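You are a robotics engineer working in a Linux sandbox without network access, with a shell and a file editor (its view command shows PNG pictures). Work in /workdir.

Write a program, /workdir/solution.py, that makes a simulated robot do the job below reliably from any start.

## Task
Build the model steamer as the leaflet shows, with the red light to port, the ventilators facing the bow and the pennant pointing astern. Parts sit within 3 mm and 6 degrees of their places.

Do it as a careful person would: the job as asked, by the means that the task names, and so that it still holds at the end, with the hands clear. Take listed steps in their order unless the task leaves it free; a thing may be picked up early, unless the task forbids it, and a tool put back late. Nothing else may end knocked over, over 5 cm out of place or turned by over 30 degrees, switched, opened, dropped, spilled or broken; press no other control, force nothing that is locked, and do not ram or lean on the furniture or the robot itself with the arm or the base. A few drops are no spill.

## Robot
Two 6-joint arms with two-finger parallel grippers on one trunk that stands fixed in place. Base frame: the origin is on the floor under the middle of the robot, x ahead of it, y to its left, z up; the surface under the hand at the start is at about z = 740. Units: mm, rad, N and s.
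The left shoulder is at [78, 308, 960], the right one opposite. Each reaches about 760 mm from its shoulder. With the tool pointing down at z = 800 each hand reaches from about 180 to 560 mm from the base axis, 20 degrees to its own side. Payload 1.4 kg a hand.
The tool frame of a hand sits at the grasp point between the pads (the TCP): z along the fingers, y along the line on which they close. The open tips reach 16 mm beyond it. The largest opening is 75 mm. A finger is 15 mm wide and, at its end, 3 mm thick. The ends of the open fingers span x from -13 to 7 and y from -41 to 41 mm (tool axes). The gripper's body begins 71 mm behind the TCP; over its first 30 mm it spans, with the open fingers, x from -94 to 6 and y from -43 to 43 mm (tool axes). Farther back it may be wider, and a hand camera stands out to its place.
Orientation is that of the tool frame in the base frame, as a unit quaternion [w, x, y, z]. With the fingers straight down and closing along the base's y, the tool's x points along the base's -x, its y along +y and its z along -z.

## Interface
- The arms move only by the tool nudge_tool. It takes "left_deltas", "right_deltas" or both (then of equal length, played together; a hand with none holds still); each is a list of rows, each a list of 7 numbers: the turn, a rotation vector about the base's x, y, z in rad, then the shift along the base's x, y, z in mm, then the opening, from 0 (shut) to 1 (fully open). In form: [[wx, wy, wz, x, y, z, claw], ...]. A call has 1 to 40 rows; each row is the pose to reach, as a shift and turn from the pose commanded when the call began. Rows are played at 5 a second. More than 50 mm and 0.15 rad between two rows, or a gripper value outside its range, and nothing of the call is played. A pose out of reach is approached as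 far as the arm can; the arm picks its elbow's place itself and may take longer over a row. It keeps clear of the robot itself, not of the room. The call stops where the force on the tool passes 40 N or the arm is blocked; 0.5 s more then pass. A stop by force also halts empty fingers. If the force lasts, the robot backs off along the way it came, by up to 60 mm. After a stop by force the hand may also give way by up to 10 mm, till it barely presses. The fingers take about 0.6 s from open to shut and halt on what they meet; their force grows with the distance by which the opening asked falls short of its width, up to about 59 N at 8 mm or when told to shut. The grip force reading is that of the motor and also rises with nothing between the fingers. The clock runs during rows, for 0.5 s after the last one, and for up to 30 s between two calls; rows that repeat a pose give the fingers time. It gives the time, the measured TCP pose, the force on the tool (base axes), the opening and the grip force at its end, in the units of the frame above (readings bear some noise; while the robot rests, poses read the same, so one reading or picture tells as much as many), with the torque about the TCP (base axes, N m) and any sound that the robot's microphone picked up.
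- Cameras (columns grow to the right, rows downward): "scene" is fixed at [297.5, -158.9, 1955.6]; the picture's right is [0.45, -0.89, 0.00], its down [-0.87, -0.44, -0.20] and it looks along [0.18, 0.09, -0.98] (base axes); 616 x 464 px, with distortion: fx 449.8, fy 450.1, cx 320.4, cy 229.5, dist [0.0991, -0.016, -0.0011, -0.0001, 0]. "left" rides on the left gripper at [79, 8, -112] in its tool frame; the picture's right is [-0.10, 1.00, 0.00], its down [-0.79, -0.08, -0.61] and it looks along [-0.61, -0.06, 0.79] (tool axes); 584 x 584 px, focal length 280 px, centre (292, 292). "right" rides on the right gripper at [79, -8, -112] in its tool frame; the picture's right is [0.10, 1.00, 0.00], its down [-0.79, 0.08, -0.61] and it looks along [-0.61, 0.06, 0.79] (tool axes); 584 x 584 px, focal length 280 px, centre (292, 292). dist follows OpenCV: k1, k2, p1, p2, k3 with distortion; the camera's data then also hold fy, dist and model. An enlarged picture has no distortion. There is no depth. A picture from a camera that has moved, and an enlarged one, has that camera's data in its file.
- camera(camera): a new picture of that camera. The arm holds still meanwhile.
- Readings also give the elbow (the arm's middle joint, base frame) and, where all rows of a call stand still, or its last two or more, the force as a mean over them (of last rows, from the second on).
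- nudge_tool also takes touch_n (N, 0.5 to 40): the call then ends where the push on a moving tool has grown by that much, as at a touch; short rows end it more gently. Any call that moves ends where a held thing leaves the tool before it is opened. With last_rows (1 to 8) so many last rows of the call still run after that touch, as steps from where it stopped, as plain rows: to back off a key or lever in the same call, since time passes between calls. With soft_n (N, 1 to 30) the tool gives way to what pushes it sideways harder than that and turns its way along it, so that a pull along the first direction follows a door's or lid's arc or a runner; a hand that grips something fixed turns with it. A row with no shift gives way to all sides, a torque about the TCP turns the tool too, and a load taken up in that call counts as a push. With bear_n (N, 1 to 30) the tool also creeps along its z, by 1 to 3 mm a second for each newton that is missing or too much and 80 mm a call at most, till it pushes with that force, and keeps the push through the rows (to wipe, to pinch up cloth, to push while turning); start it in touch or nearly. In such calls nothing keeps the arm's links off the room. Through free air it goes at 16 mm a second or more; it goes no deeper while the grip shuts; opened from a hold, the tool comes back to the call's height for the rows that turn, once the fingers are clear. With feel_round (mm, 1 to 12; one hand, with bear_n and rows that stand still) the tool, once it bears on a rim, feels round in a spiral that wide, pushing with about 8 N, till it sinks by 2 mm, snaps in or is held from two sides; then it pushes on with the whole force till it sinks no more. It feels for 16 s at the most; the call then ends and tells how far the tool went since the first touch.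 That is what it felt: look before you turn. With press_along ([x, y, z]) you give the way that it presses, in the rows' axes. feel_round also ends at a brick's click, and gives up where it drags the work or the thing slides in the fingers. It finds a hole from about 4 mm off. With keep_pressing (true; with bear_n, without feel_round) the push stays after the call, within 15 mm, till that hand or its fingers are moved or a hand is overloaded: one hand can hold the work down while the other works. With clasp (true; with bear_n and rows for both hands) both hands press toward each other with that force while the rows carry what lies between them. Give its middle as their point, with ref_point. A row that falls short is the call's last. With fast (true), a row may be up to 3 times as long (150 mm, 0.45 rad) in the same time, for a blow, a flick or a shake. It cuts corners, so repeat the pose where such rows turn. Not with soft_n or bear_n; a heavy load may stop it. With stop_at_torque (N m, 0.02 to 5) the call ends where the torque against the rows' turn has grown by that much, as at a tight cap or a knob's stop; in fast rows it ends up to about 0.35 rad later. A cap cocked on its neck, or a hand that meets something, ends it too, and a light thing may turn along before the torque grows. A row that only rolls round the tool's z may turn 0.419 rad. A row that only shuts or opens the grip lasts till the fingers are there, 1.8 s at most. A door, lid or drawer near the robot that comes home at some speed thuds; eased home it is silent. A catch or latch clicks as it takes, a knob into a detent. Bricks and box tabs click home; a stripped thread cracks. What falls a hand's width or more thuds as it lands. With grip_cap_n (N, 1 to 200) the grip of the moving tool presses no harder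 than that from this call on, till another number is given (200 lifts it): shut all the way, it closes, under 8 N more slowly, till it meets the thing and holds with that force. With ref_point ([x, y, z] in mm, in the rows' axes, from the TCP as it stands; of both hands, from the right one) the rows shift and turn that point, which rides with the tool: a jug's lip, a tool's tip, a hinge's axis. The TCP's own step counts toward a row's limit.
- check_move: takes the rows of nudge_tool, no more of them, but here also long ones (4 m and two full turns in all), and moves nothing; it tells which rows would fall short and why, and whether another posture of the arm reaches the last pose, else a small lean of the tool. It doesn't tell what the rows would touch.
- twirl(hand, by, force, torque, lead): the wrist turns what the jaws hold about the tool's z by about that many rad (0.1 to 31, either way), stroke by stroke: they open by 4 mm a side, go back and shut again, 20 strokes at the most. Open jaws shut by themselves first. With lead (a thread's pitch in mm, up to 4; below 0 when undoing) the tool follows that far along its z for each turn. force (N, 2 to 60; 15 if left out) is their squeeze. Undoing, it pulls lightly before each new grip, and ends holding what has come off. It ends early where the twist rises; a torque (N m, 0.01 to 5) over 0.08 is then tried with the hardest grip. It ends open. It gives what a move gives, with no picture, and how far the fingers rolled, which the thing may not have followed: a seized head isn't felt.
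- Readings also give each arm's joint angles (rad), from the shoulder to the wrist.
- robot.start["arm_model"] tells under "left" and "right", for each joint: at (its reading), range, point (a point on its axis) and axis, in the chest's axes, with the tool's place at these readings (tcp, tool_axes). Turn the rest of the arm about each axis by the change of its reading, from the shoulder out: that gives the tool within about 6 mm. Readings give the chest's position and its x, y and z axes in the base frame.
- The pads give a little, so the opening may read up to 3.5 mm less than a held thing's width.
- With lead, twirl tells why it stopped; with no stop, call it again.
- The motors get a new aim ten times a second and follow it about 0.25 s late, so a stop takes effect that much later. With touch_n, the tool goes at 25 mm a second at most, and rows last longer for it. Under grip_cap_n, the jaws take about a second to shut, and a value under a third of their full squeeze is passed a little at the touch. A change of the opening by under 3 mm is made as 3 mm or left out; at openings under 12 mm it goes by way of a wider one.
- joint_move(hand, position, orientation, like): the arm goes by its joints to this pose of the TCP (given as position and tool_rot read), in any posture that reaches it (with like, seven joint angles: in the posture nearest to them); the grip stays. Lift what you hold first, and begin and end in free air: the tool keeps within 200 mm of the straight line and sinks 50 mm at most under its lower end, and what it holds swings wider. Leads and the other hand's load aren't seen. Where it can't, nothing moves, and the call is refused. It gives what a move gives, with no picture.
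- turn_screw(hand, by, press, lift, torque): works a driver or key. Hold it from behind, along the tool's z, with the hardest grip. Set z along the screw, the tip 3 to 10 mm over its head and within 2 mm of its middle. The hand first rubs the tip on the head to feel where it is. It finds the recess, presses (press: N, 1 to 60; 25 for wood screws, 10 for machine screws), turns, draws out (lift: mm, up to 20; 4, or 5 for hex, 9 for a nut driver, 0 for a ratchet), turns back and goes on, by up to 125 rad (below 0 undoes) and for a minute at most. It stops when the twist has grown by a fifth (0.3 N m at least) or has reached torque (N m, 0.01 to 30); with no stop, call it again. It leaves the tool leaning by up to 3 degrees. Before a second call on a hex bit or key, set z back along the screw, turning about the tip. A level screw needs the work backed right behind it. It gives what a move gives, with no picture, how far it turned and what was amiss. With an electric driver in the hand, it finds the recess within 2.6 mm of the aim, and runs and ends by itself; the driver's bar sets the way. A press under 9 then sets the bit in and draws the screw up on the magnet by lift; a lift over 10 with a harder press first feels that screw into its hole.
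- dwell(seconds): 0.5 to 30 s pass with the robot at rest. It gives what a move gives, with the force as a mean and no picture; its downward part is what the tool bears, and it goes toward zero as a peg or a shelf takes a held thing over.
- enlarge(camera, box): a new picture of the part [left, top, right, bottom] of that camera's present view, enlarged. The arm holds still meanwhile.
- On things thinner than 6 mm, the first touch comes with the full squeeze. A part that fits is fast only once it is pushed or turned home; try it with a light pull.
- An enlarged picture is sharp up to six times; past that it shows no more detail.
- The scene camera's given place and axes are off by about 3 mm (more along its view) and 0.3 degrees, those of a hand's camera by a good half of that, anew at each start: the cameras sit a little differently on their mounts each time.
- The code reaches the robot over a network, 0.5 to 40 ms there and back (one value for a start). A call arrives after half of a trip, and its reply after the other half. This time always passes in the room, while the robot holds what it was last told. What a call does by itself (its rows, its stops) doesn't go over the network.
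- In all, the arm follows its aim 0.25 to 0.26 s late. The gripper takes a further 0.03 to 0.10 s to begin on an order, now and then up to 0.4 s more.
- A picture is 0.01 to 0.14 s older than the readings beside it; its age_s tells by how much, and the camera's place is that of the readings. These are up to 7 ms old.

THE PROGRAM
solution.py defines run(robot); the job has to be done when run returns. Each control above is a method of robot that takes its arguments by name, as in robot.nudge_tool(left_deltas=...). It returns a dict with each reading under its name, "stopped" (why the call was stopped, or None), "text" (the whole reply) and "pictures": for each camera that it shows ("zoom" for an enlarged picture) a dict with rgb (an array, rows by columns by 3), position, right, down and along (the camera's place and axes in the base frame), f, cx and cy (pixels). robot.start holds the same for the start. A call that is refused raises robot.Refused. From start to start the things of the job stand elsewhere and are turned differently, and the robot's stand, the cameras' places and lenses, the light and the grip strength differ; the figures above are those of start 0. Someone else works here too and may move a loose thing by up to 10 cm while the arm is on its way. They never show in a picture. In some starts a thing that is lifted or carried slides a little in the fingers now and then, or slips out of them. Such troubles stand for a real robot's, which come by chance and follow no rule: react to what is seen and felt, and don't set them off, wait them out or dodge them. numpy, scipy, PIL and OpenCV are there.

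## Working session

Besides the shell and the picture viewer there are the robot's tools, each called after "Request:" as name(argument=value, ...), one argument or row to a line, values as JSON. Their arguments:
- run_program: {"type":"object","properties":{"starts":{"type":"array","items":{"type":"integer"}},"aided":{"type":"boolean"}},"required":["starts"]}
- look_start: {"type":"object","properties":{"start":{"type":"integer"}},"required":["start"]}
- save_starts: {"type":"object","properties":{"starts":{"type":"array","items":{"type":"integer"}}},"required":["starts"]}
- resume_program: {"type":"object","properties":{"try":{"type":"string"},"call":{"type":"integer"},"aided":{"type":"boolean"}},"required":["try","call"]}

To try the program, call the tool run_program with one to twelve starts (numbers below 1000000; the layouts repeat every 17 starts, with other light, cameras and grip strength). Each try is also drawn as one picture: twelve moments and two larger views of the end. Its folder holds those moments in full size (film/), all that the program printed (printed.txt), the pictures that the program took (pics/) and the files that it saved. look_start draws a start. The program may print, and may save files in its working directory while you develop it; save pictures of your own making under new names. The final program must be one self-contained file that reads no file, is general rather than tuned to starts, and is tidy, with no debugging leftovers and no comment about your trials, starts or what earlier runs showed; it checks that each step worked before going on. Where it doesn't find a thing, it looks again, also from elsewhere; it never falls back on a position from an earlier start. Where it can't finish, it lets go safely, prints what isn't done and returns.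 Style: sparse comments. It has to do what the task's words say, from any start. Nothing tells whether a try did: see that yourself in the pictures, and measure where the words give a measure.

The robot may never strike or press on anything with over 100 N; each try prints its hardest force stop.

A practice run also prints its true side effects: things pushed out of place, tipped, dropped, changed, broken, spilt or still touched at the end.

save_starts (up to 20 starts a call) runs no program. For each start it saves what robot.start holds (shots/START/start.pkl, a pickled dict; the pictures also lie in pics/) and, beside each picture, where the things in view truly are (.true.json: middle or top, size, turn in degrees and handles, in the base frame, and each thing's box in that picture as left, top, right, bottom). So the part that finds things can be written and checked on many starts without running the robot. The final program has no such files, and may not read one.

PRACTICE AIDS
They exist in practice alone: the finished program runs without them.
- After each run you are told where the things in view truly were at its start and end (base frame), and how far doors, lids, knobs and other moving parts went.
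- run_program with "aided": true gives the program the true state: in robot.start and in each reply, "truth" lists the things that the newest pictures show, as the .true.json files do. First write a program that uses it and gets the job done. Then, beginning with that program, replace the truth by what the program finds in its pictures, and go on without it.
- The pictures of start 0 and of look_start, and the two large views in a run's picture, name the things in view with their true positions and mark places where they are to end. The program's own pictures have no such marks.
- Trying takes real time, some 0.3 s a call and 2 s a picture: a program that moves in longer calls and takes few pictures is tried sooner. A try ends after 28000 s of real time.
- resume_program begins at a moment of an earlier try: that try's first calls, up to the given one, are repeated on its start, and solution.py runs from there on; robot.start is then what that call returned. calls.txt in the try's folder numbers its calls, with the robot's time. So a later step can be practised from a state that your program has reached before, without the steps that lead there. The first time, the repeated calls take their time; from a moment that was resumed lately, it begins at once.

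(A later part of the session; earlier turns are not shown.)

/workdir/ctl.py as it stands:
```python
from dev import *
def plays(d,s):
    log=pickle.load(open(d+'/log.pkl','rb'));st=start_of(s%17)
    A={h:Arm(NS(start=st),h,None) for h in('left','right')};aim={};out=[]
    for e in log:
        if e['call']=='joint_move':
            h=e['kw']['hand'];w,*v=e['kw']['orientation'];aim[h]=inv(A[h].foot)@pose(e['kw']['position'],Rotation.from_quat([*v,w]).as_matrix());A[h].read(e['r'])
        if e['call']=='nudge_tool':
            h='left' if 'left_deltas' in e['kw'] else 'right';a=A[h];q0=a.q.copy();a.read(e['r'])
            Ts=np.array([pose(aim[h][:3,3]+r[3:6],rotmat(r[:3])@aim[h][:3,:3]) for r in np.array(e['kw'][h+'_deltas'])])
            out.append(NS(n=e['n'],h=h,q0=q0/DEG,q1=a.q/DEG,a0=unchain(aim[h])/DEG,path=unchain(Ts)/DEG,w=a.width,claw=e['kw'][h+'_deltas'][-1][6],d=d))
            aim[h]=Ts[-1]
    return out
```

```bash
cd /workdir; cat src/j_plan.py
```

```text
# ---------------------------------------------------------------- choosing the hand, the grasp and where to change grasp

BACK = 45.0
HOVER = 22.0


class Station:
    """A pose in which a part can stay, how far it slides into it, and the cost of each arm and grasp there."""

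    def __init__(self, T, lead=0.0, toll=0.0, step=None):
        self.T, self.lead, self.toll, self.step = T, lead, toll, step
        self.drop = 0.0 if step is None else np.clip(lead - 5, 0, 8)
        self.after = self
        self.exact, self.cost, self.turn, self.free = False, None, None, None


class Stop:
    """The part's pose at one end of a move, and how wide the hand opens there."""

    def __init__(self, part, station, grasps, arm, g):
        self.station, self.turn, self.free = station, part.kind.same[station.turn[arm, g]], station.free[arm, g]
        self.T, self.cost = station.T @ self.turn, station.cost[arm, g]
        self.opening = np.clip(grasps.width[g] + np.clip(self.free + 1.5, 4, 18), 13, OPEN)


class Move:
    def __init__(self, site, part, grasps, arm, g, start, goal, cost):
        self.part, self.arm, self.grasp, self.width, self.cost = part, site.arms[arm], grasps.T[g], grasps.width[g], cost
        self.start, self.goal = (Stop(part, station, grasps, arm, g) for station in (start, goal))


def reach_cost(site, arm, Ts, rise):
    """How awkward these tool poses are, with the ways to them along the fingers and from above."""
    spare = leeway(arm.solve(Ts))
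    ok = spare > 1.5
    near = Ts[ok]
    back = near @ pose((0, 0, -BACK))
    least = np.min([spare[ok], *[leeway(arm.solve(T)) + 1 for T in (back, pose((0, 0, rise)) @ near)]], 0)
    camera = near[:, 2, :3] @ arm.mount[:3, 3]
    from_trunk = site.hand.from_trunk(back)
    cost = np.full(spare.shape, np.inf)
    cost[ok] = np.where((least > 1.5) & (from_trunk > 0), 1 + near[:, 2, 2], np.inf)
    cost[ok] += sum((np.maximum(0, wanted - have) / unit) ** 2
                    for wanted, have, unit in ((12, least, 6), (80, camera, 60), (30, from_trunk, 25)))
    return cost


def rate(site, part, station, grasps, room=None):
    """Fills in a station's costs; without the room, only the table or the mat counts as an obstacle."""
    Ts = (station.T @ part.kind.same)[:, None] @ grasps.T
    floor = MAT_TOP - MAT_THICK if room else min(MAT_TOP, apply(station.T, part.shape.points)[:, 2].min())
    widths, free = np.ceil(grasps.width / 2) * 2, np.zeros(Ts.shape[:2])
    for width in np.unique(widths):
        some = Ts[:, widths == width]
        free[:, widths == width] = 3 * ((some[..., 2, :3] @ site.hand.corners(width + 2).T).min(-1) + some[..., 2, 3] + station.drop - floor)
    costs = np.full((2, *free.shape), np.inf)
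    for arm, cost in zip(site.arms, costs):
        cost[free > 1] = reach_cost(site, arm, Ts[free > 1], station.lead + HOVER / 2)
    for width in np.unique(widths) if room else ():
        for back in (0, 15, BACK):
            wanted = np.isfinite(costs.min(0)) & (widths == width) & (free > 0.4)
            some = pose((0, 0, station.drop)) @ Ts[wanted] @ pose((0, 0, -back))
            free[wanted] = np.minimum(free[wanted], 0.1 * back + room.clearance(some, site.hand.points(width + 2), 3))
    costs += np.where(free > 0.4, (np.maximum(0, 12 - free) / 3.5) ** 2 + 4 * (free < 1), np.inf)
    for arm, cost in zip(site.arms, costs) if room else ():
        cost[np.isfinite(cost)] += np.where(room.above(arm.limb(arm.solve(Ts[np.isfinite(cost)]))) > 0, 0, np.inf)
    station.cost, station.turn, station.exact = costs.min(1), costs.argmin(1), room is not None
    station.free = free[station.turn, np.arange(len(widths))]


def free_spots(site, kind, room, T, raised):
    """Stations where the part can lie as in the pose T, on the table or raised on the ship: the roomiest, well apart."""
    X, Y = (np.mgrid[-190:191:5.0, -30:1:5.0] if raised else np.mgrid[-480:481:15.0, -270:10:15.0]).reshape(2, -1)
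    middle = apply(T, kind.mass_centre) * (1, 1, 0)
    places = apply(site.ship, np.c_[X, Y, 0 * X]) * (1, 1, 0)
    points = thinned(apply(T, kind.rim) * (1, 1, 0), kind.shape.radius / 6) - middle
    core = np.vstack([points * min(1.3, 0.3 + 14 / kind.shape.radius), box(-8, 8, -8, 8, 0, 0)])
    under = room.heights.ravel()[room.cells(places[:, None] + core)]
    places[:, 2] = under.max(1)
    places = places[(np.ptp(under, axis=1) < 0.5) & ((places[:, 2] > MAT_TOP + 1) == raised) & (places[:, 2] < MAT_TOP + 110)]
    if not len(places):
        return []
    spare = room.clearance(np.array([pose(place + UP) for place in places]), points, 100)
    others = norm(places[:, None] - [p.middle() for p in site.parts], axis=2)
    spare += (spare > 19) * np.minimum(np.sort(others, 1)[:, 1], 90) / 5
    found = []
    for i in np.argsort(-spare):
        if spare[i] > 7 and len(found) < 12 and all(norm(places[i, :2] - other.T[:2, 3]) > 75 for other in found):
            found.append(Station(shifted(T, places[i] - middle), 0, ((38 - spare[i]) / 20) ** 2 + 4 * raised))
    return found


def sockets(site, part):
    """The pegs and holes that take a part, with their depths."""
    family = next((names for names in (RACK_HOLES, ('red light', 'green light')) if part.name in names), [part.name])
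    found = [(site.seat(k), row[4], row[0]) for k, row in enumerate(LEAFLET) if row[0] in family and site.carrier(k)]
    found += [(site.ship @ pose(hole), 20, name) for name, hole in RACK_HOLES.items() if name in family]
    return [(T, lead, name) for T, lead, name in found if name != 'flagstaff' or part.name == name]


def stopovers(site, part, room, thorough):
    """Places where a part can be set down and taken again."""
    kind, found = part.kind, []
    turns = [pose(R=rz(a * DEG)) for a in range(0, 360, 30)]
    own = turns[:max(1, 12 // len(kind.same))]
    for T, lead, name in sockets(site, part) if kind.round or not kind.pegs_apart else []:
        if all(norm((T - other.T)[:2, 3]) > 8 for other in site.lying(part)):
            found += [Station(T @ turn, lead, (name != part.name) + (T[2, 3] > MAT_TOP + 30)) for turn in own]
    for k, rest in enumerate(kind.rests):
        tipping, on_end = kind.tipping(rest), abs(rest[2, 2]) > 0.99
        if (tipping < 10 * DEG and (on_end or not kind.round)) or (k and part.T[2, 2] > 0.75 and not thorough):
            continue
        for T in [turn @ rest for turn in (own if on_end else turns)]:
            spots = free_spots(site, kind, room, T, False)
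            spots += free_spots(site, kind, room, T, True) if thorough and not k else []
            for station in spots:
                station.toll += 3 * bool(k)
                rocks = thorough and tipping > 15 * DEG and (on_end or not kind.round) and station.T[2, 3] < MAT_TOP + 60
                found += [station, *(tipped(site, kind, station, tipping) if rocks else [])]
    return found


def tipped(site, kind, station, tipping):
    """Stations at which the part is let go on its edge, so that it rocks down onto its face."""
    found = []
    radials = [math.atan2(*(station.T[:3, 3] - arm.foot[:3, 3])[1::-1]) for arm in site.arms]
    ways = [a + b for a in radials for b in (0, math.pi)]
    if not kind.round:
        side = min(station.T[:3, :2].T, key=lambda axis: abs(axis[2]))
        ways = [math.atan2(side[1], side[0]) + k * math.pi / 2 for k in range(4)]
    for way in ways:
        move = twist(np.r_[rz(way)[:, 1] * min(0.6 * tipping, 22 * DEG), 0, 0, 0], station.T[:3, 3])
        rise = apply(station.T, kind.shape.points)[:, 2].min() - apply(move @ station.T, kind.shape.points)[:, 2].min()
        found.append(Station(shifted(move @ station.T, UP * rise), 0, station.toll + 3))
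        found[-1].after = station
    return found


def lead_of(site, part):
    """How far a part has to rise to come free."""
    rises = [T[2, 3] + lead - part.T[2, 3] for T, lead, _ in sockets(site, part) if norm((T - part.T)[:2, 3]) < 6]
    return max([0, *rises]) + 3


def cheapest(site, part, start, seat, stations, grasps, room, toll):
    """The first leg of the cheapest way from start to seat: where it ends, the arm and grasp, and the whole cost."""
    stations = [seat, *stations]
    after = [stations.index(station.after) for station in stations]
    tolls = np.array([toll + station.toll for station in stations])
    for _ in range(80):
        costs = np.array([station.cost for station in stations])
        value = np.r_[0, np.full(len(stations) - 1, np.inf)]
        for _ in range(4):
            onward = costs + value[:, None, None] + grasps.cost
            value[1:] = ((costs + onward.min(0)).min((1, 2))[after] + tolls)[1:]
        chain, here = [], start
        while here is not seat and len(chain) < 5:
            total = here.cost + onward
            k, *index = np.unravel_index(total.argmin(), total.shape)
            chain.append((stations[k], index, total.min()))
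            here = stations[k].after
        rough = {end for station, _, _ in chain for end in (station, station.after) if not end.exact}
        if np.isinf(chain[0][2]):
            break
        if not rough:
            return chain[0]
        for station in rough:
            rate(site, part, station, grasps, room)
    return None


def departure(site, part, room):
    """The grasps for a part and its present station; for a part in hand, that grasp is the only one there."""
    grasps, start = site.grasps(part), Station(part.T, lead_of(site, part))
    for k, arm in enumerate(site.arms):
        if arm.held is part:
            own = in_hand(arm)
            grasps = Grasps(own + list(zip(grasps.T, grasps.width, grasps.cost)))
            size = (2, len(grasps.cost))
            start.cost, start.turn, start.free = np.full(size, np.inf), np.zeros(size, int), np.zeros(size)
            start.cost[k, :len(own)] = 0
            return grasps, start
    rate(site, part, start, grasps, room)
    return grasps, start


def in_hand(arm):
    """The present grasp, also as if the part could be set down a little askew."""
    G = inv(arm.grip)
    across = unit(G[:3, 1] * (1, 1, 0))
    most = 3 if arm.held.kind.pegs_apart else 6
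    return [(pose(R=rotmat((a * across + b * np.cross(UP, across)) * DEG)) @ G, arm.width + 1, 0.15 * (a * a + b * b))
            for a in range(-most, most + 1, 3) for b in range(-most, most + 1, 3) if a * a + b * b < 1.3 * most ** 2]


def narrowed(grasps, stations):
    """The best grasps for each of these stations and a sample of the others; the stations keep only those."""
    rng = np.random.default_rng(0)
    keep = [rng.permutation(len(grasps.cost))[:150]]
    for row in (row for station in stations for row in station.cost + grasps.cost):
        good = np.argsort(row)[:np.isfinite(row).sum()]
        keep += [good[:15], rng.permutation(good[:400])[:45], rng.permutation(good)[:30]]
    keep = np.unique(np.concatenate(keep))
    for station in stations:
        station.cost, station.turn, station.free = (a[:, keep] for a in (station.cost, station.turn, station.free))
    return grasps.only(keep)


def plan(site, part, step):
    """The first move on the cheapest way of a part to its seat."""
    room, seat = site.room(but=part, step=step), Station(site.seat(step), LEAFLET[step][4], step=step)
    grasps, start = departure(site, part, room)
    rate(site, part, seat, grasps, room)
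    toll, least = 4 + 3 * part.stopovers, sum((s.cost + grasps.cost).min() for s in (start, seat))
    if np.isinf(least):
        return None
    best = cheapest(site, part, start, seat, [], grasps, room, toll)
    if best is None or best[2] > least + toll + 1:
        grasps = narrowed(grasps, [start, seat])
        for thorough in (False, True):
            stations = stopovers(site, part, room, thorough)
            for station in stations:
                rate(site, part, station, grasps)
            best = cheapest(site, part, start, seat, stations, grasps, room, toll) or best
            if best and best[2] < least + 2 * toll + 6:
                break
    return best and Move(site, part, grasps, *best[1], start, best[0], best[2])


def plan_aside(site, part, away_from=None):
    """A move of a part to a free spot."""
    room = site.room(but=part)
    grasps, start = departure(site, part, room)
    grasps = narrowed(grasps, [start])
    stations = [station for station in stopovers(site, part, room, part.T[2, 2] < 0.75) if station.T[2, 3] < MAT_TOP + 70
                and (away_from is None or norm(station.T[:3, 3] - away_from) > 110 + part.shape.radius)]
    for station in stations:
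        rate(site, part, station, grasps)
    for _ in range(60 if stations else 0):
        totals = np.array([start.cost + station.cost + grasps.cost + station.toll for station in stations])
        k, *index = np.unravel_index(totals.argmin(), totals.shape)
        if stations[k].exact and np.isfinite(totals.min()):
            return Move(site, part, grasps, *index, start, stations[k], totals.min())
        rate(site, part, stations[k], grasps, room)
    return None


def revised(site, move):
    """The move for the part as it really sits in the hand, down to the seat if there is room; None if it is too hard now."""
    part, old, k = move.part, move.goal.station, site.arms.index(move.arm)
    room, grasps, options = site.room(but=part, step=old.step), Grasps(in_hand(move.arm)), []
    for drop in {0.0, old.drop}:
        station = Station(old.T, old.lead, old.toll, old.step)
        station.drop, station.after = drop, old.after
        rate(site, part, station, grasps, room)
        costs = station.cost[k] + grasps.cost
        options.append(Move(site, part, grasps, k, costs.argmin(), station, station, costs.min() + 0.8 * bool(drop)))
    best = min(options, key=lambda option: option.cost)
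    best.goal.cost = move.goal.cost
    return best if best.cost < move.goal.cost + 7 else None
```

```bash
cd /workdir; cat src/k_act.py src/l_job.py src/zdev.py
```

```text
# ---------------------------------------------------------------- taking and setting a part


def look(site, arm, point, radius):
    pics = [arm.shoot(), arm.zoom(point, radius)]
    orient(site, arm, pics)
    return pics


def at_rest(kind, T, ground, within=10):
    """The nearest pose in which the part lies flat on the ground, if there is one."""
    ups = np.vstack([kind.same[:, :3, :3] @ rest[2, :3] for rest in kind.rests]) @ T[:3, :3].T
    up = ups[ups[:, 2].argmax()]
    if up[2] < math.cos(within * DEG):
        return None
    turn = rotmat(unit(np.cross(up, UP)) * math.acos(min(1.0, up[2])))
    flat = laid(kind, (turn @ T[:3, :3])[None], apply(T, kind.shape.centre)[:2], ground)[0]
    return flat if abs(apply(flat - T, kind.shape.centre)[2]) < 6 else None


def refit(site, arm, pics, part):
    """Finds a loose part afresh near where it was; if it is not there, it is struck off."""
    site.parts.remove(part)
    ground, view = site.room(surveyed=True), View(site, pics[1])
    middle, eye = part.middle(), view.pic.T[:3, 3]
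    view.cover([(p.shape, p.T) for p in site.lying() if norm(p.middle() - eye) < norm(middle - eye) and p.step is None])
    finds = [Find(site, [view], part.name, T) for T in [part.T, *guesses(site, [view], part.kind, middle, middle - eye, ground)]]
    finds[0].score *= 1.05
    best = max(finds, key=lambda find: (find.sure, find.score))
    mark('refit', name=part.name, finds=[(f.colour, f.support, f.score, f.sure) for f in finds if f.score > -1e9])  #D
    if not best.sure:
        note('  refit', [(round(f.colour, 2), round(f.support, 2), round(f.score)) for f in finds if f.score > -1e9][:4])  #D
        site.mislaid.append(middle)
        raise Trouble(f'the {part.name} is not where it was')
    T = min(best.T @ part.kind.same, key=lambda T: norm(T[:3, :3] - part.T[:3, :3]))
    tries = [(T, vague(4, 2), 0.0), (at_rest(part.kind, T, ground), vague((0.2, 0.2, 6), (3, 3, 0.2)), 0.06)]
    tries += [(pose(socket[:3, 3], rz(yaw_of(T))), vague((0.7, 0.7, 6), (0.5, 0.5, 0.2)), 0.08)
              for socket, _, _ in sockets(site, part) if norm((socket - T)[:3, 3]) < 6 and T[2, 2] > 0.9]
    middle, blockers = apply(T, part.shape.centre), site.blockers(arm)
    fits = [(sight(site, arm, pics, [(part.shape, T)], middle, own, blockers, 1.5), T, own, bonus)
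            for T, own, bonus in tries if T is not None]
    fit, T, own, _ = max(fits, key=lambda option: option[0].support + option[3])
    mark('refit2', name=part.name, fits=[(f[0].support, f[3]) for f in fits])  #D
    part.T = accept(arm, pics, tempered(fit, pics, middle, part.shape), middle, own) @ T
    site.parts.append(part)


def tempered(fit, pics, middle, shape):
    """Takes from a fit's weight what rests on the size of a small part in the picture."""
    ray = np.r_[0, 0, 0, middle - pics[0].T[:3, 3]] * 0.1 / np.sort(shape.high - shape.low)[1]
    fit.info = np.linalg.solve(np.eye(6) + fit.info @ np.outer(ray, ray), fit.info)
    return fit


def find_held(site, arm, pics):
    """Measures how the held part sits in the fingers, also after it has slid."""
    part, hand = arm.held, arm.pose()
    T, R, pivot = hand @ arm.first_grip, hand[:3, :3], apply(hand, (0, 0, 8))
    blockers, now = site.blockers(None), motion(hand @ arm.grip @ inv(T), pivot)

    def fitted(turn=0, shift=0, twirl=0, reach=2.0):
        start = now + np.r_[(R[:, 1] * turn + R[:, 2] * twirl) * DEG, shift * unit(UP - R[:, 1] * R[2, 1])]
        prior = spread((5 + abs(twirl), 20, 5 + abs(twirl)), (8, 0.7, 8), R)
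        return align(pics, [(part.shape, T)], pivot, prior, blockers, reach, start, 250)

    def merit(fit):
        return fit.support * fit.count ** 0.25
    fits = [fitted(), *[fitted(turn, shift) for turn, shift in ((0, -3), (0, -7), (0, 3), (-6, 0), (6, 0))]]
    if max(fit.support for fit in fits) < 0.55:
        fits += [fitted(turn, shift, 0, 3.0) for turn in (-45, -30, -18, -9, 0, 9, 18, 30, 45) for shift in (-12, -6, 0, 6)]
        fits += [fitted(turn, 0, twirl, 3.0) for turn in (-15, 0, 15) for twirl in (-35, -18, 18, 35)]
    fit = max(fits, key=lambda fit: merit(fit) * (1.02 if fit is fits[0] else 1))
    x = motion(fit.move, pivot)
    mark('held', name=part.name, support=fit.support, count=fit.count, x=np.r_[R.T @ x[:3] / DEG, R.T @ x[3:]], n=len(fits), first=fit is fits[0])  #D
    if fit.support < 0.33 or fit.count < 20:
        note('  held?', round(fit.support, 2), fit.count)  #D
        return False
    middle = apply(fit.move @ T, part.shape.centre)
    slid = 0.7 * norm(np.cross(x[3:], unit(middle - pics[0].T[:3, 3]))) + 4 * norm(x[:3])
    info = tempered(fit, pics, middle, part.shape).info
    prior = spread(np.hypot((1.5, 3, 1.5), norm(x[:3]) / DEG), (math.hypot(0.8, slid), 0.4, math.hypot(0.8, slid)), R)
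    arm.grip = inv(hand) @ twist(np.linalg.solve(prior + info, info @ x), pivot) @ T
    part.T = hand @ arm.grip
    return True


def tolerance(turn, shift, R=np.eye(3)):
    """Scales an error so that these degrees and mm along the axes R count as one."""
    return np.kron(np.eye(2), R.T) / np.r_[np.broadcast_to(turn, 3) * DEG, np.broadcast_to(shift, 3)][:, None]


def let_go(arm, opening):
    if arm.held:
        arm.held.T, arm.held = arm.pose() @ arm.grip, None
    arm.play([arm.aim], opening)
    arm.glide(arm.pose() @ pose((0, 0, -BACK)))


def pick(site, move):
    """Takes the part, unless a close look shows that it lies otherwise than planned."""
    arm, part = move.arm, move.part
    planned, rise = move.start.T @ move.grasp, move.start.station.lead
    site.travel(arm, arm.solve(planned @ pose((0, 0, -BACK))), site.room(), move.start.opening)
    refit(site, arm, look(site, arm, part.middle(), max(40, 1.15 * part.shape.radius)), part)
    truth(site, part, 'lying')  #D
    T = part.T @ move.start.turn @ move.grasp
    change, slack = gap(planned, T), np.clip(move.start.free / 2, 2.5, 6)
    if norm(change[:3]) > 1.5 * slack * DEG or norm(change[3:]) > slack or leeway(arm.solve(T)) < 0:
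        note('  changed', change[:3] / DEG, change[3:])  #D
        return False
    spare = (move.start.opening - move.width) / 2
    for back, within in ((24, (2, min(spare / 2, 2), 5)), (0, (1.2, min(spare / 1.5, 2), 1.2))):
        arm.glide(T @ pose((0, 0, -back)))
        arm.trim(np.eye(4), T @ pose((0, 0, -back)), tolerance(2, within, T[:3, :3]), 6)
    off = gap(np.eye(4), inv(T) @ arm.pose())
    if norm(off[3:]) > 5:
        part.failed.append(move.grasp)
        let_go(arm, None)
        raise Trouble(f'the fingers did not get round the {part.name}')
    arm.play([arm.aim], 0)
    mark('pick', name=part.name, off=np.r_[off[:3] / DEG, off[3:]], width=arm.width, expected=move.width)  #D
    if arm.width < max(2.5, 0.6 * move.width - 2) or arm.width > move.width + 5:
        part.failed.append(move.grasp)
        let_go(arm, move.start.opening)
        raise Trouble(f'the {part.name} is not between the fingers')
    off = gap(np.eye(4), inv(T) @ arm.pose()) * (0, 1, 0, 1, 0, 1)
    part.T = part.T @ move.start.turn
    arm.held, arm.grip = part, inv(move.grasp @ pose(off[3:], rotmat(off[:3])))
    arm.first_grip, before = arm.grip, arm.pose()
    arm.glide(shifted(before, UP * (rise + HOVER)))
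    if not find_held(site, arm, [arm.shoot(), arm.zoom(apply(arm.pose() @ arm.grip, part.shape.centre), max(30, part.shape.radius))]):
        part.failed.append(move.grasp)
        if rise < 5:
            arm.glide(before)
            let_go(arm, move.start.opening)
            raise Trouble(f'the {part.name} cannot be made out in the fingers')
    return True


def aim_at(site, arm, station, goal):
    """Looks at the held part and at what is to carry it; gives the part's goal as now seen."""
    part = arm.held
    foot = apply(arm.pose(), arm.grip[:3, 3])
    top = min(part.shape.high[2], 45)
    radius = max(38, norm(part.shape.high[:2]) + 12, (norm(foot - goal[:3, 3]) + top) / 2 + 8)
    pics = look(site, arm, (goal[:3, 3] + foot + top * UP) / 2, radius)
    if not find_held(site, arm, pics):
        raise Trouble(f'the {part.name} cannot be made out in the fingers')
    if not station.lead:
        return goal
    shape, T = site.carrier(station.step) if station.step is not None else (site.slipway, site.ship)
    own = vague(0.1, 0.2) if shape is site.slipway else vague((0.3, 0.3, 1), (0.5, 0.5, 0.25))
    fit = sight(site, arm, pics[1:], [(shape, T)], goal[:3, 3], own, [b for b in site.blockers(arm) if b[0] is not shape], 1.5)
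    mark('carrier', name=part.name, support=fit.support, count=fit.count, x=motion(fit.move, goal[:3, 3]))  #D
    return accept(arm, pics, fit, goal[:3, 3], own) @ goal if fit.support > 0.3 and fit.count > 20 else goal


def insert(site, move, planned):
    """Brings the held part onto its pegs or into its hole; where it rests on them, it lifts and tries beside."""
    arm, kind, station = move.arm, move.part.kind, move.goal.station
    lead, grip = station.lead, arm.grip
    spin = 20 if kind.round else 45 / kind.pegs_apart if kind.pegs_apart else 1.5

    def miss():
        return gap(goal, arm.pose() @ arm.grip)
    goal = planned
    for outward, across in ((0, 0), (0, 0), (1.5, 0), (-1.5, 0), (0, 1.3), (0, -1.3), (3, 0), (-3, 0)):
        arm.glide(shifted(goal, UP * (lead + 6)) @ inv(arm.grip))
        goal = aim_at(site, arm, station, planned)
        if norm(gap(grip, arm.grip)[:3]) > 6 * DEG or norm((arm.grip - grip)[:3, 3]) > 6:
            arm.glide(shifted(arm.pose(), UP * HOVER))
            return False
        ray = unit((goal - arm.camera())[:3, 3] * (1, 1, 0))
        slope = arm.jacobian(apply(arm.pose(), arm.grip[:3, 3]))[3:, 1]
        slope /= slope[2]
        within = tolerance((1.7, 1.7, spin), (0.65, 0.65, 2.5))
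        within[3:5, 5] = -slope[:2] / 0.65
        aside = (outward - 0.3) * ray + across * np.cross(UP, ray)
        n = site.robot.n  #D
        arm.trim(arm.grip, shifted(goal, UP * (lead - 1) + slope * 7 + aside), within, 12)
        e0 = miss()  #D
        arm.sink(miss()[5] - max(lead - 8, station.drop - 1.5))
        e1 = miss()  #D
        if miss()[5] > lead - 3:
            arm.bear(shifted(goal, UP * max(lead - 6, station.drop) + aside) @ inv(arm.grip), 2.5)
        e2 = miss()  #D
        if miss()[5] < lead - 2.2:
            if miss()[5] > station.drop + 3:
                arm.glide(shifted(goal, UP * station.drop) @ inv(arm.grip), 4.0)
            if miss()[5] > station.drop + 3:
                arm.bear(shifted(goal, UP * station.drop) @ inv(arm.grip), 3.0)
            e3 = miss()  #D
            goal = aim_at(site, arm, station, planned)
            note(f'  in n{site.robot.n - n} lead {lead} drop {station.drop} hover', (e0[3:] - slope * (e0[5] - lead + 1) * (1, 1, 0)).round(1), f'h {e1[5]:.1f} {e2[5]:.1f} {e3[5]:.1f} seen', (miss() / (DEG, DEG, DEG, 1, 1, 1)).round(1))  #D
            if miss()[5] < lead - 2.5 and norm(miss()[3:5]) < 4.5:
                return True
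        else:  #D
            note(f'  BLOCKED n{site.robot.n - n} lead {lead} try {outward},{across} hover', (e0[3:] - slope * (e0[5] - lead + 1) * (1, 1, 0)).round(1), 'sunk', e1[3:].round(1), (e2 / (DEG, DEG, DEG, 1, 1, 1)).round(1))  #D
            arm.zoom(goal[:3, 3] + lead * UP, 30); truth(site, move.part, 'blocked', arm)  #D
    arm.glide(shifted(goal, UP * (lead + HOVER)) @ inv(arm.grip))
    move.part.failed.append(inv(arm.grip))
    move.part.refused = True
    raise Trouble(f'the {move.part.name} does not go home')


def seated(site, arm, pics, part, step):
    """Measures a part on its seat; tells whether it is home and turned the right way."""
    seat = site.seat(step)
    T = min(seat @ part.kind.same, key=lambda T: norm(T[:3, :3] - part.T[:3, :3]))
    own = vague((1.5, 1.5, 1.5 if part.kind.pegs_apart else 8), (0.6, 0.6, 3))
    blockers, lead = site.blockers(arm, [part]), LEAFLET[step][4]
    starts = [np.zeros(6), *[np.r_[0, 0, 0, UP * h] for h in (3, min(6, lead), min(12, lead))]]
    starts += [np.r_[UP * a * DEG, 0, 0, 0] for a in (-30, -12, 12, 30) if len(part.kind.same) == 1 and not part.kind.pegs_apart]
    fits = [sight(site, arm, pics[1:], [(part.shape, T)], T[:3, 3], own, blockers, 1.5, start) for start in starts]
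    fit = max(fits, key=lambda fit: fit.support * fit.count ** 0.25 * (1.06 if fit is fits[0] else 1))
    doubt = arm.doubt(T[:3, 3])
    off = own @ np.linalg.solve(doubt + own, motion(fit.move, T[:3, 3]))
    home = fit.support > 0.3 and fit.count > 15 and off[5] < 1.8 and norm(off[:2]) < 4 * DEG and (part.kind.round or abs(off[2]) < 4 * DEG)
    note(f'  seated {part.name} {home} sup {fit.support:.2f} n {fit.count}', (off / (DEG, DEG, DEG, 1, 1, 1)).round(1))  #D
    part.T, part.step = (T, step) if home else (twist(off, T[:3, 3]) @ T if fit.support > 0.3 else part.T, None)
    return home


def place(site, move):
    """Carries the held part to the move's goal and leaves it there, unless it has slid and needs a new plan."""
    arm, part, station = move.arm, move.part, move.goal.station
    planned, grip = move.goal.T @ move.grasp @ arm.grip, arm.grip
    site.travel(arm, arm.solve(shifted(planned, UP * (station.lead + HOVER)) @ inv(arm.grip)), site.room())
    goal = aim_at(site, arm, station, planned)
    if norm(gap(grip, arm.grip)[:3]) > 3 * DEG or norm((arm.grip - grip)[:3, 3]) > 3:
        note('  slid', gap(grip, arm.grip) / (DEG, DEG, DEG, 1, 1, 1))  #D
        return False
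    if station.lead:
        if not insert(site, move, planned):
            return False
    else:
        arm.glide(shifted(goal, UP * 5) @ inv(arm.grip))
        arm.trim(arm.grip, shifted(goal, UP * 5), tolerance((2, 2, 5), (3, 3, 2.5)), 4)
        arm.sink(gap(goal, arm.pose() @ arm.grip)[5] + 2)
    let_go(arm, move.goal.opening)
    part.refused = False
    if station.step is None:
        part.stopovers += 1
        part.T = pose(station.after.T[:3, 3] + (part.T - goal)[:3, 3] * (1, 1, 0) * (not station.lead), (station.after.T @ move.goal.turn)[:3, :3])
    else:
        part.T = move.goal.T
        pics = look(site, arm, part.middle(), max(38, 1.1 * part.shape.radius))
        seated(site, arm, pics, part, station.step)
        truth(site, part, 'placed')  #D
    return True


# ---------------------------------------------------------------- the job


def scene_views(site):
    """Views of the fixed camera with both arms out of the way; the first call also finds the ship."""
    for arm in site.arms:
        site.park(arm)
    whole = Picture(site.robot.camera(camera='scene')['pictures']['scene'])
    if site.ship is None:
        ship, camera, support = find_ship(site, [whole])
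        note('ship', ship[:3, 3], round(yaw_of(ship) / DEG, 1), round(support, 2))  #D
        if support < 0.2:
            raise Trouble('the hull is not in sight')
        site.ship, site.scene = ship, camera @ inv(whole.T)
    whole.T, pics = site.scene @ whole.T, []
    for X in (-380, -20, 340):
        uv = whole.project(apply(site.ship, box(X - 200, X + 200, -300, 200, 0, 30)))[0]
        half = np.minimum(0.44 * (np.ptp(uv, axis=0) / whole.size).max(), 0.5) * whole.size
        centre = np.clip((uv.min(0) + uv.max(0)) / 2, half, whole.size - half)
        reply = site.robot.enlarge(camera='scene', box=[int(v) for v in (*(centre - half), *(centre + half))])
        pics.append(Picture(reply['pictures']['zoom']))
    fit = align(pics, [(shape, T) for shape, T in site.fixtures()], site.ship[:3, 3], spread(1, 8), [(site.belly, site.ship, 0.0)], 6)
    site.scene = inv(fit.move) @ site.scene if fit.support > 0.3 else site.scene
    for pic in pics:
        pic.T = site.scene @ pic.T
    return [View(site, pic) for pic in pics]


def hand_views(site, arm, place, distance, tilt, turn=0):
    """Views of a hand's camera over a place in the ship's axes."""
    room = site.room()
    try:
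        goal = site.viewpoint(arm, apply(site.ship, place), distance, room, tilt, turn)
    except Trouble:
        return []
    site.travel(arm, goal, room, OPEN)
    pics = [arm.shoot(), *[arm.enlarge(np.array([u, 0.25]) * arm.size, arm.size / 4) for u in (0.27, 0.73)]]
    if not arm.fingers_found:
        arm.fingers_found = find_fingers(site, arm, [pics[0], arm.zoom(arm.pose()[:3, 3], 52)])
        for pic in pics:
            arm.mount_picture(pic)
    orient(site, arm, pics)
    return [View(site, pic) for pic in pics]


def missing(site):
    names = [row[0] for row in LEAFLET]
    for part in site.parts:
        names.remove(part.name)
    return names


def survey(site, again):
    """Looks over the whole table and finds the loose parts anew."""
    views = scene_views(site)
    spots = [((-110, -170, 0), 380, 0, 0), ((-380, -190, 0), 380, 0, 0), ((-370, 60, 0), 380, 15, 0), ((-60, 0, 85), 300, 45, 25)]
    if again % 2:
        spots = [((-60, -210, 0), 300, 15, -30), ((-270, -220, 0), 300, 10, 30), ((-460, -150, 0), 300, 10, -30),
                 ((-330, 90, 0), 320, 30, -30), ((-480, 70, 0), 320, 25, 20), ((-110, 30, 85), 300, 20, 0)]
    for arm in site.arms:
        for (X, Y, Z), distance, tilt, turn in spots:
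            views += hand_views(site, arm, (X * arm.side, Y, Z), distance, tilt, turn * arm.side)
        site.park(arm)
    if again:
        site.parts = [part for part in site.parts if part.step is not None]
    site.mislaid = []
    discover(site, views, missing(site))
    site.surveyed = True
    note('survey: missing', missing(site)); survey_truth(site)  #D


def look_around(site, place):
    """Looks for missing parts near a place, from two sides."""
    X, Y, Z = apply(inv(site.ship), place)
    arm, views = site.arms[0 if place[1] > 0 else 1], []
    site.park(site.other(arm))
    for distance, tilt, turn in ((330, 10, 0), (280, 30, 35 * arm.side), (280, 30, -35 * arm.side)):
        views += hand_views(site, arm, (X, Y, min(max(Z - 20, 0), 85)), distance, tilt, turn)
        if not discover(site, views, missing(site)):
            break
    note('look_around: missing', missing(site))  #D


def search(site, name):
    """Looks for a part where things went missing, then everywhere."""
    if site.mislaid:
        look_around(site, site.mislaid.pop())
    elif site.surveys < 8:
        site.surveys += 1
        survey(site, site.surveys)
    else:
        raise Trouble(f'the {name} is not to be found')


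def steady(site):
    """After a trouble: notes a part that has left the fingers, and draws an empty hand back."""
    for arm in site.arms:
        if arm.held:
            arm.read(site.robot.dwell(seconds=1.0))
            if arm.width < 2.5:
                site.parts.remove(arm.held)
                site.mislaid.append(apply(arm.pose() @ arm.grip, arm.held.shape.centre))
                arm.held = None


def next_move(site, step):
    """The cheapest first move of a step, or one that clears the way for it."""
    parts = [arm.held for arm in site.arms if arm.held]
    if parts:
        part = parts[0]
        wanted = part.name == LEAFLET[step][0] and not part.refused
        return wanted and plan(site, part, step) or plan_aside(site, part)
    parts = [part for part in site.parts if part.name == LEAFLET[step][0] and part.step is None]
    moves = [move for move in (plan(site, part, step) for part in parts) if move]
    if moves:
        return min(moves, key=lambda move: move.cost)
    for part in parts:
        others = [p for p in site.parts if p.step is None and p is not part]
        for other in sorted(others, key=lambda p: norm(p.middle() - part.middle()) - p.shape.radius)[:3]:
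            move = norm(other.middle() - part.middle()) < other.shape.radius + 110 and plan_aside(site, other, part.middle())
            if move:
                return move
    return next(filter(None, (plan_aside(site, part, part.middle()) for part in parts)), None)


def do_step(site, step):
    """Tries until the step's part is seen on its seat."""
    name, move = LEAFLET[step][0], None
    for _ in range(24):
        if any(part.step == step for part in site.parts):
            return True
        try:
            holding = any(arm.held for arm in site.arms)
            if not holding and not any(part.name == name and part.step is None for part in site.parts):
                search(site, name)
                continue
            move = holding and move and not move.part.refused and revised(site, move) or next_move(site, step)
            if move is None:
                note('NO PLAN', name)  #D
                return False
            note('STEP', step, 'n', site.robot.n, 'hold' if holding else 'pick', describe(site, move))  #D
            site.park(site.other(move.arm))
            place(site, move) if holding else pick(site, move)
        except (Trouble, site.robot.Refused) as trouble:
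            note('TROUBLE', site.robot.n, trouble)  #D
            steady(site)
    return False


def run(robot):
    site = Site(robot)
    survey(site, 0)
    for step in range(len(LEAFLET)):
        if site.carrier(step):
            do_step(site, step)
    for arm in site.arms:
        site.park(arm)
    undone = [row[0] for step, row in enumerate(LEAFLET) if all(part.step != step for part in site.parts)]
    print('Not in place: ' + ', '.join(undone) if undone else 'The steamer is built.')
import pickle, time, traceback
np.set_printoptions(suppress=True, precision=2, linewidth=200)
LOG = []; SITE = []
_NOTES = open('notes.txt', 'w')
def note(*a):
    print(*a, file=_NOTES, flush=True)
def watch(site): SITE.append(site)
def snapshot():
    if not SITE: return None
    s = SITE[0]
    return dict(ship=s.ship, scene=s.scene, surveyed=s.surveyed, parts=[(p.name, p.T.copy(), p.step) for p in s.parts],
                arms=[dict(error=a.error.copy(), cov=a.cov.copy(), q=a.q.copy(), width=a.width, mount=a.mount, grip=a.grip, first_grip=a.first_grip,
                           held=s.parts.index(a.held) if a.held in s.parts else None) for a in s.arms])
class Logged:
    def __init__(s, robot):
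        s._r = robot; s.start = robot.start; s.truth = {}; s.t = 0; s.n = 0; s.npic = 0; s.Refused = robot.Refused; s.all = []
        s.see(robot.start)
    def see(s, r):
        if 'truth' in r:
            s.truth = r['truth']
            if s.n < 60: s.all += [t for t in r['truth'] if not any(o['name'] == t['name'] and math.dist(o['centre'], t['centre']) < 8 for o in s.all)]
        s.t = r.get('t', s.t)
    def __getattr__(s, name):
        def call(**kw):
            snap = snapshot() if name in ('camera', 'enlarge') else None
            r = getattr(s._r, name)(**kw)
            s.see(r); s.n += 1
            if r.get('pictures'): s.npic += 1
            LOG.append(dict(call=name, kw=kw, n=s.n, snap=snap, pics=list(r.get('pictures') or {}), r={k: v for k, v in r.items() if k not in ('pictures', 'text')}))
            if r.get('stopped'): note('   STOP', s.n, name, r['stopped'])
            if s.n > 4000: raise SystemError('too many calls')
            return r
        return call
def mark(tag, **kw):
    LOG.append(dict(call='mark', tag=tag, pics=[], at=SITE[0].robot.n, **kw))
NAMES={'long saloon':'saloon','brass binnacle':'binnacle','red side light':'red light','green side light':'green light','cowl ventilator':'ventilator','lookout barrel':'lamp'}
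def true_ship(site):
    fm=[t for t in site.robot.all if t['name']=='foremast']
    return pose((fm[0]['centre'][0]+240,fm[0]['centre'][1]+230,750),rz(-math.pi/2)) if fm else None
def truth(site, part, tag, arm=None, pool=None):
    ts=[t for t in (pool or site.robot.truth or []) if NAMES.get(t['name'],t['name'])==part.name]
    S=true_ship(site)
    if not ts or S is None: return
    T=inv(site.ship)@(arm.pose()@arm.grip if arm else part.T);mid=apply(T,part.shape.centre)
    t=min(ts,key=lambda t:norm(apply(inv(S),t['centre'])-mid));c=apply(inv(S),t['centre'])
    dy=0 if part.kind.round or t['tilt']>20 else wrap((t['yaw']*DEG+math.pi/2+math.pi*(part.name=='flagstaff')-yaw_of(T))*len(part.kind.same))/len(part.kind.same)/DEG
    mark('truth',name=part.name,what=tag,d=c-mid,dy=dy,tilt=t['tilt'])
    if tag=='blocked' or norm(c-mid)>(4 if tag=='survey' else 2) or abs(dy)>(8 if tag=='survey' else 3) or abs(t['tilt']-tilt_of(T)/DEG)>(8 if tag=='survey' else 3):
        note(f'   truth-belief {tag} {part.name}',(c-mid).round(1),f"dyaw {dy:.0f} tilt {t['tilt']}/{tilt_of(T)/DEG:.0f} at",c.round())
def survey_truth(site):
    if site.robot.n<70:
        for p in site.parts: truth(site,p,'survey',pool=site.robot.all)
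def describe(site,m):
    G=m.grasp;a=m.arm;T0=m.start.T@G;T1=m.goal.T@G
    return f"{m.part.name} {a.hand[0]} w{m.width:.0f} t{180-tilt_of(T0)/DEG:.0f}>{180-tilt_of(T1)/DEG:.0f} ln{math.asin(T1[2,1])/DEG:.0f} lee{leeway(a.solve(T1)):.0f} fr{m.start.free:.0f}/{m.goal.free:.0f} c{m.cost:.0f}"+('' if m.goal.station.step is not None else f' ->{apply(inv(site.ship),m.goal.T[:3,3]).round()}t{tilt_of(m.goal.T)/DEG:.0f}')
_run = run
def run(robot):
    robot = Logged(robot); t0 = time.process_time()
    try:
        (globals().get('main') or _run)(robot)
    except Exception:
        print(traceback.format_exc()[-700:]); note(traceback.format_exc())
    print('calls', robot.n, 'pics', robot.npic, 't', robot.t, 'cpu', round(time.process_time() - t0))
    pickle.dump(LOG, open('log.pkl', 'wb'))
```

View /workdir/start0/pics/000_scene.png

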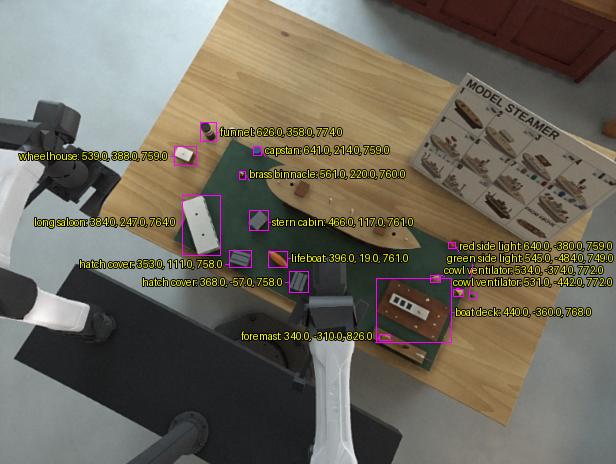

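```bash
cd /workdir; for d in runs/010_start* runs/011_start* runs/012* runs/013* runs/014*; do echo $d $(stat -c '%y' $d/printed.txt | cut -c12-19) $(ls $d/pics | wc -l) $(tail -1 $d/printed.txt | cut -c1-80) $(stat -c '%y' $(ls -tr $d/pics/*.png | head -1) | cut -c12-19); done; ls runs/014_start0; head -5 runs/014_start0/calls.txt; tail -3 runs/014_start0/calls.txt | cut -c1-200; cat t50.py; cat dev.py
```

```text
runs/010_start0 01:19:36 58 calls 40 pics 26 t 51.2 cpu 3 00:00:00
runs/010_start1 01:20:02 58 calls 40 pics 26 t 50.2 cpu 3 00:00:00
runs/010_start2 01:19:49 58 calls 40 pics 26 t 51.8 cpu 2 00:00:00
runs/010_start3 01:19:34 58 calls 40 pics 26 t 50.6 cpu 3 00:00:00
runs/010_start4 01:19:51 58 calls 40 pics 26 t 49.7 cpu 3 00:00:00
runs/010_start5 01:19:33 58 calls 40 pics 26 t 50.2 cpu 3 00:00:00
runs/010_start6 01:19:39 58 calls 40 pics 26 t 51.0 cpu 3 00:00:00
runs/010_start7 01:19:48 58 calls 40 pics 26 t 49.6 cpu 3 00:00:00
runs/010_start8 01:19:49 58 calls 40 pics 26 t 49.3 cpu 3 00:00:00
runs/011_start10 01:21:57 58 calls 40 pics 26 t 51.4 cpu 3 00:00:00
runs/011_start11 01:21:41 58 calls 40 pics 26 t 52.0 cpu 3 00:00:00
runs/011_start12 01:21:56 58 calls 40 pics 26 t 50.1 cpu 3 00:00:00
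runs/011_start13 01:21:57 58 calls 40 pics 26 t 50.0 cpu 2 00:00:00
runs/011_start14 01:21:37 58 calls 40 pics 26 t 49.8 cpu 3 00:00:00
runs/011_start15 01:21:42 58 calls 40 pics 26 t 51.1 cpu 3 00:00:00
runs/011_start16 01:21:58 58 calls 40 pics 26 t 51.5 cpu 3 00:00:00
runs/011_start9 01:21:42 58 calls 40 pics 26 t 50.1 cpu 3 00:00:00
runs/012_start16 02:11:46 404 calls 604 pics 199 t 963.8 cpu 56 00:00:00
runs/012_start3 01:59:10 142 calls 205 pics 68 t 363.7 cpu 18 00:00:00
runs/013_start0 02:19:37 6 calls 494 pics 0 t 323.5 cpu 1 00:00:00
runs/014_start0 05:24:57 2056 calls 4001 pics 1025 t 5908.4 cpu 477 00:00:00
calls.txt
film
film.png
log.pkl
notes.txt
pics
printed.txt
solution.py
1 2.5 s joint_move
2 6.3 s nudge_tool
3 7.0 s joint_move
4 11.8 s nudge_tool
5 11.8 s camera
3999 5905.7 s nudge_tool
4000 5907.0 s nudge_tool
4001 5908.4 s nudge_tool
from dev import *
from ctl import plays
d=sys.argv[1];a,b=int(sys.argv[2]),int(sys.argv[3])
log=pickle.load(open(d+'/log.pkl','rb'))
st=start_of(int(d.split('start')[1])%17)
def qof(r,hand):
    j,s=r[hand+'_joint angles'],-(1 if hand=='left' else -1)
    return np.array([s*j[0],j[1],j[3],j[4],s*(j[5]-math.pi/2),s*j[6]])
arms={h:Arm(NS(start=st),h,None) for h in('left','right')}
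for e in log:
    if e['call']=='joint_move':
        A=arms[e['kw']['hand']];w,x,y,z=e['kw']['orientation'];A.aim=unchain(inv(A.foot)@pose(e['kw']['position'],Rotation.from_quat([x,y,z,w]).as_matrix()));A.read(e['r'])
    if e['call']=='nudge_tool':
        h='left' if 'left_deltas' in e['kw'] else 'right';A=arms[h];T=chain(A.aim)[0];q0=A.q.copy()
        qs=np.array([unchain(pose(T[:3,3]+r[3:6],rotmat(r[:3])@T[:3,:3])) for r in np.array(e['kw'][h+'_deltas'])])
        A.read(e['r']);A.aim=qs[-1]
        if a<=e['n']<=b:
            ext=qs[np.abs(qs-q0).argmax(0),np.arange(6)]-q0
            print(e['n'],len(qs),'want',(qs[-1]-q0)/DEG,'got',(A.q-q0)/DEG,'dp',(chain(A.q)[0]-chain(q0)[0])[:3,3].round(1),'F',np.round(e['r'][h+'_ft_force']),('q',(A.q/DEG).round()) if e['n']==a else '')
import sys,json,pickle,glob,os,time
import numpy as np
from types import SimpleNamespace as NS
np.set_printoptions(suppress=True,precision=2,linewidth=190)
for f in sorted(glob.glob('src/[a-y]_*.py')): exec(compile(open(f).read(),f,'exec'))
from mont import mont
note=print
def mark(*a,**k): pass
def watch(s): pass
def truth(*a,**k): pass
def survey_truth(s): pass
def loaddata(f):
    d=json.load(open(f.replace('.png','.json')));d['rgb']=cv2.imread(f)[...,::-1];return d
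def loadpic(f):
    p=Picture(loaddata(f));p.file=f;return p
def draw(pic,bodies,blockers=(),flip=True,scale=1,label=None):
    im=(255*(np.clip(pic.rgb[...,::-1],0,255)/255.)**.75).astype('u1').copy()
    if scale!=1: im=cv2.resize(im,None,fx=scale,fy=scale,interpolation=cv2.INTER_CUBIC)
    bs=[(b[0],b[1],0.0) for b in bodies]
    for k,(s,T,_) in enumerate(bs):
        _,P,uv,n,d=outline(pic,s,T,[*bs[:k],*bs[k+1:],*blockers],spacing=4/scale,most=2500)
        for u in uv: cv2.circle(im,tuple(np.round(((u+.5)*scale-.5)*16).astype(int)),12,(255,0,255),-1,cv2.LINE_AA,4)
    if flip: im=im[::-1,::-1].copy()
    if label: cv2.putText(im,label,(5,22),0,.7,(0,255,255),2)
    return im
def loadlog(d):
    log=pickle.load(open(d+'/log.pkl','rb'))
    fs=sorted([p for p in glob.glob(d+'/pics/*.png') if not os.path.basename(p).startswith('000_')],key=lambda p:int(os.path.basename(p).split('_')[0]))
    es=[e for e in log if e['pics']]
    if len(fs)!=len(es): print('picture count differs',len(fs),len(es))
    for e,f in zip(es,fs): e['file']=f
    return log
def survey_dir(s): return f'runs/{"010" if s<9 else "011"}_start{s}'
def start_of(s): return pickle.load(open(f'shots/{s}/start.pkl','rb'))
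NAMES={'long saloon':'saloon','brass binnacle':'binnacle','red side light':'red light','green side light':'green light','cowl ventilator':'ventilator','lookout barrel':'lamp'}
def true_part(site,t):
    name=NAMES.get(t['name'],t['name'])
    if name not in site.kinds: return None
    k=site.kinds[name];R=rz(t['yaw']*DEG)
    p=Part(name,k,pose(np.array(t['centre'])-R@k.shape.centre,R));p.tilt=t['tilt'];p.centre=np.array(t['centre']);return p
def load_views(site,s):
    V=pickle.load(open(f'views/{s}.pkl','rb'));site.ship=V['ship'];fix=V['ship']@inv(V['true'])
    truth=[p for p in (true_part(site,t) for t in pickle.load(open('truth.pkl','rb'))[s]) if p]
    for p in truth: p.T=fix@p.T;p.centre=apply(fix,p.centre)
    for v in V['views']:
        v['pics']=[loadpic(f) for f in v['files']]
        for p in v['pics']: p.T=v['T']
        v['hands']=[]
        if v['hand']:
            for p in v['pics']: p.hand=site.hand.bodies(inv(p.T)@v['tool'],v['width'],1.2)
    return V['views'],truth

import hashlib
_fg=find_grasps
def find_grasps(kind,hand):
    key=hashlib.md5((open('src/f_hand.py').read().split('class Grasps')[1]+repr((kind.shape.points.sum(),kind.pinch_at.tolist(),list(kind.pinch_turns),list(kind.leans),kind.widest,hand.body.points.sum()))).encode()).hexdigest()
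    f=f'/tmp/g_{key}.pkl'
    if os.path.exists(f): return pickle.load(open(f,'rb'))
    g=_fg(kind,hand);pickle.dump(g,open(f,'wb'));return g

def restore(site,snap):
    site.ship,site.scene,site.surveyed=snap['ship'],snap['scene'],snap['surveyed'];site.parts=[];site.mislaid=[]
    for n,T,step in snap['parts']:
        p=Part(n,site.kinds[n],T.copy());p.step=step;site.parts.append(p)
    for a,d in zip(site.arms,snap['arms']):
        for k,v in d.items(): setattr(a,k,v.copy() if hasattr(v,'copy') else v)
        a.held=None if d['held'] is None else site.parts[d['held']]
def moment(site,log,n):
    """state and pictures of the look that holds call n"""
    es=[e for e in log if e['call']!='mark'];i=next(k for k,e in enumerate(es) if e['n']==n)
    while not es[i]['pics']: i-=1
    while es[i]['call']=='enlarge' and es[i-1]['pics']: i-=1
    restore(site,es[i]['snap']);arm=site.arms[es[i]['kw']['camera']=='right'];fs=[es[i]['file']];i+=1
    while i<len(es) and es[i]['call']=='enlarge': fs.append(es[i]['file']);i+=1
    return arm,[arm.mount_picture(loadpic(f)) for f in fs]
```

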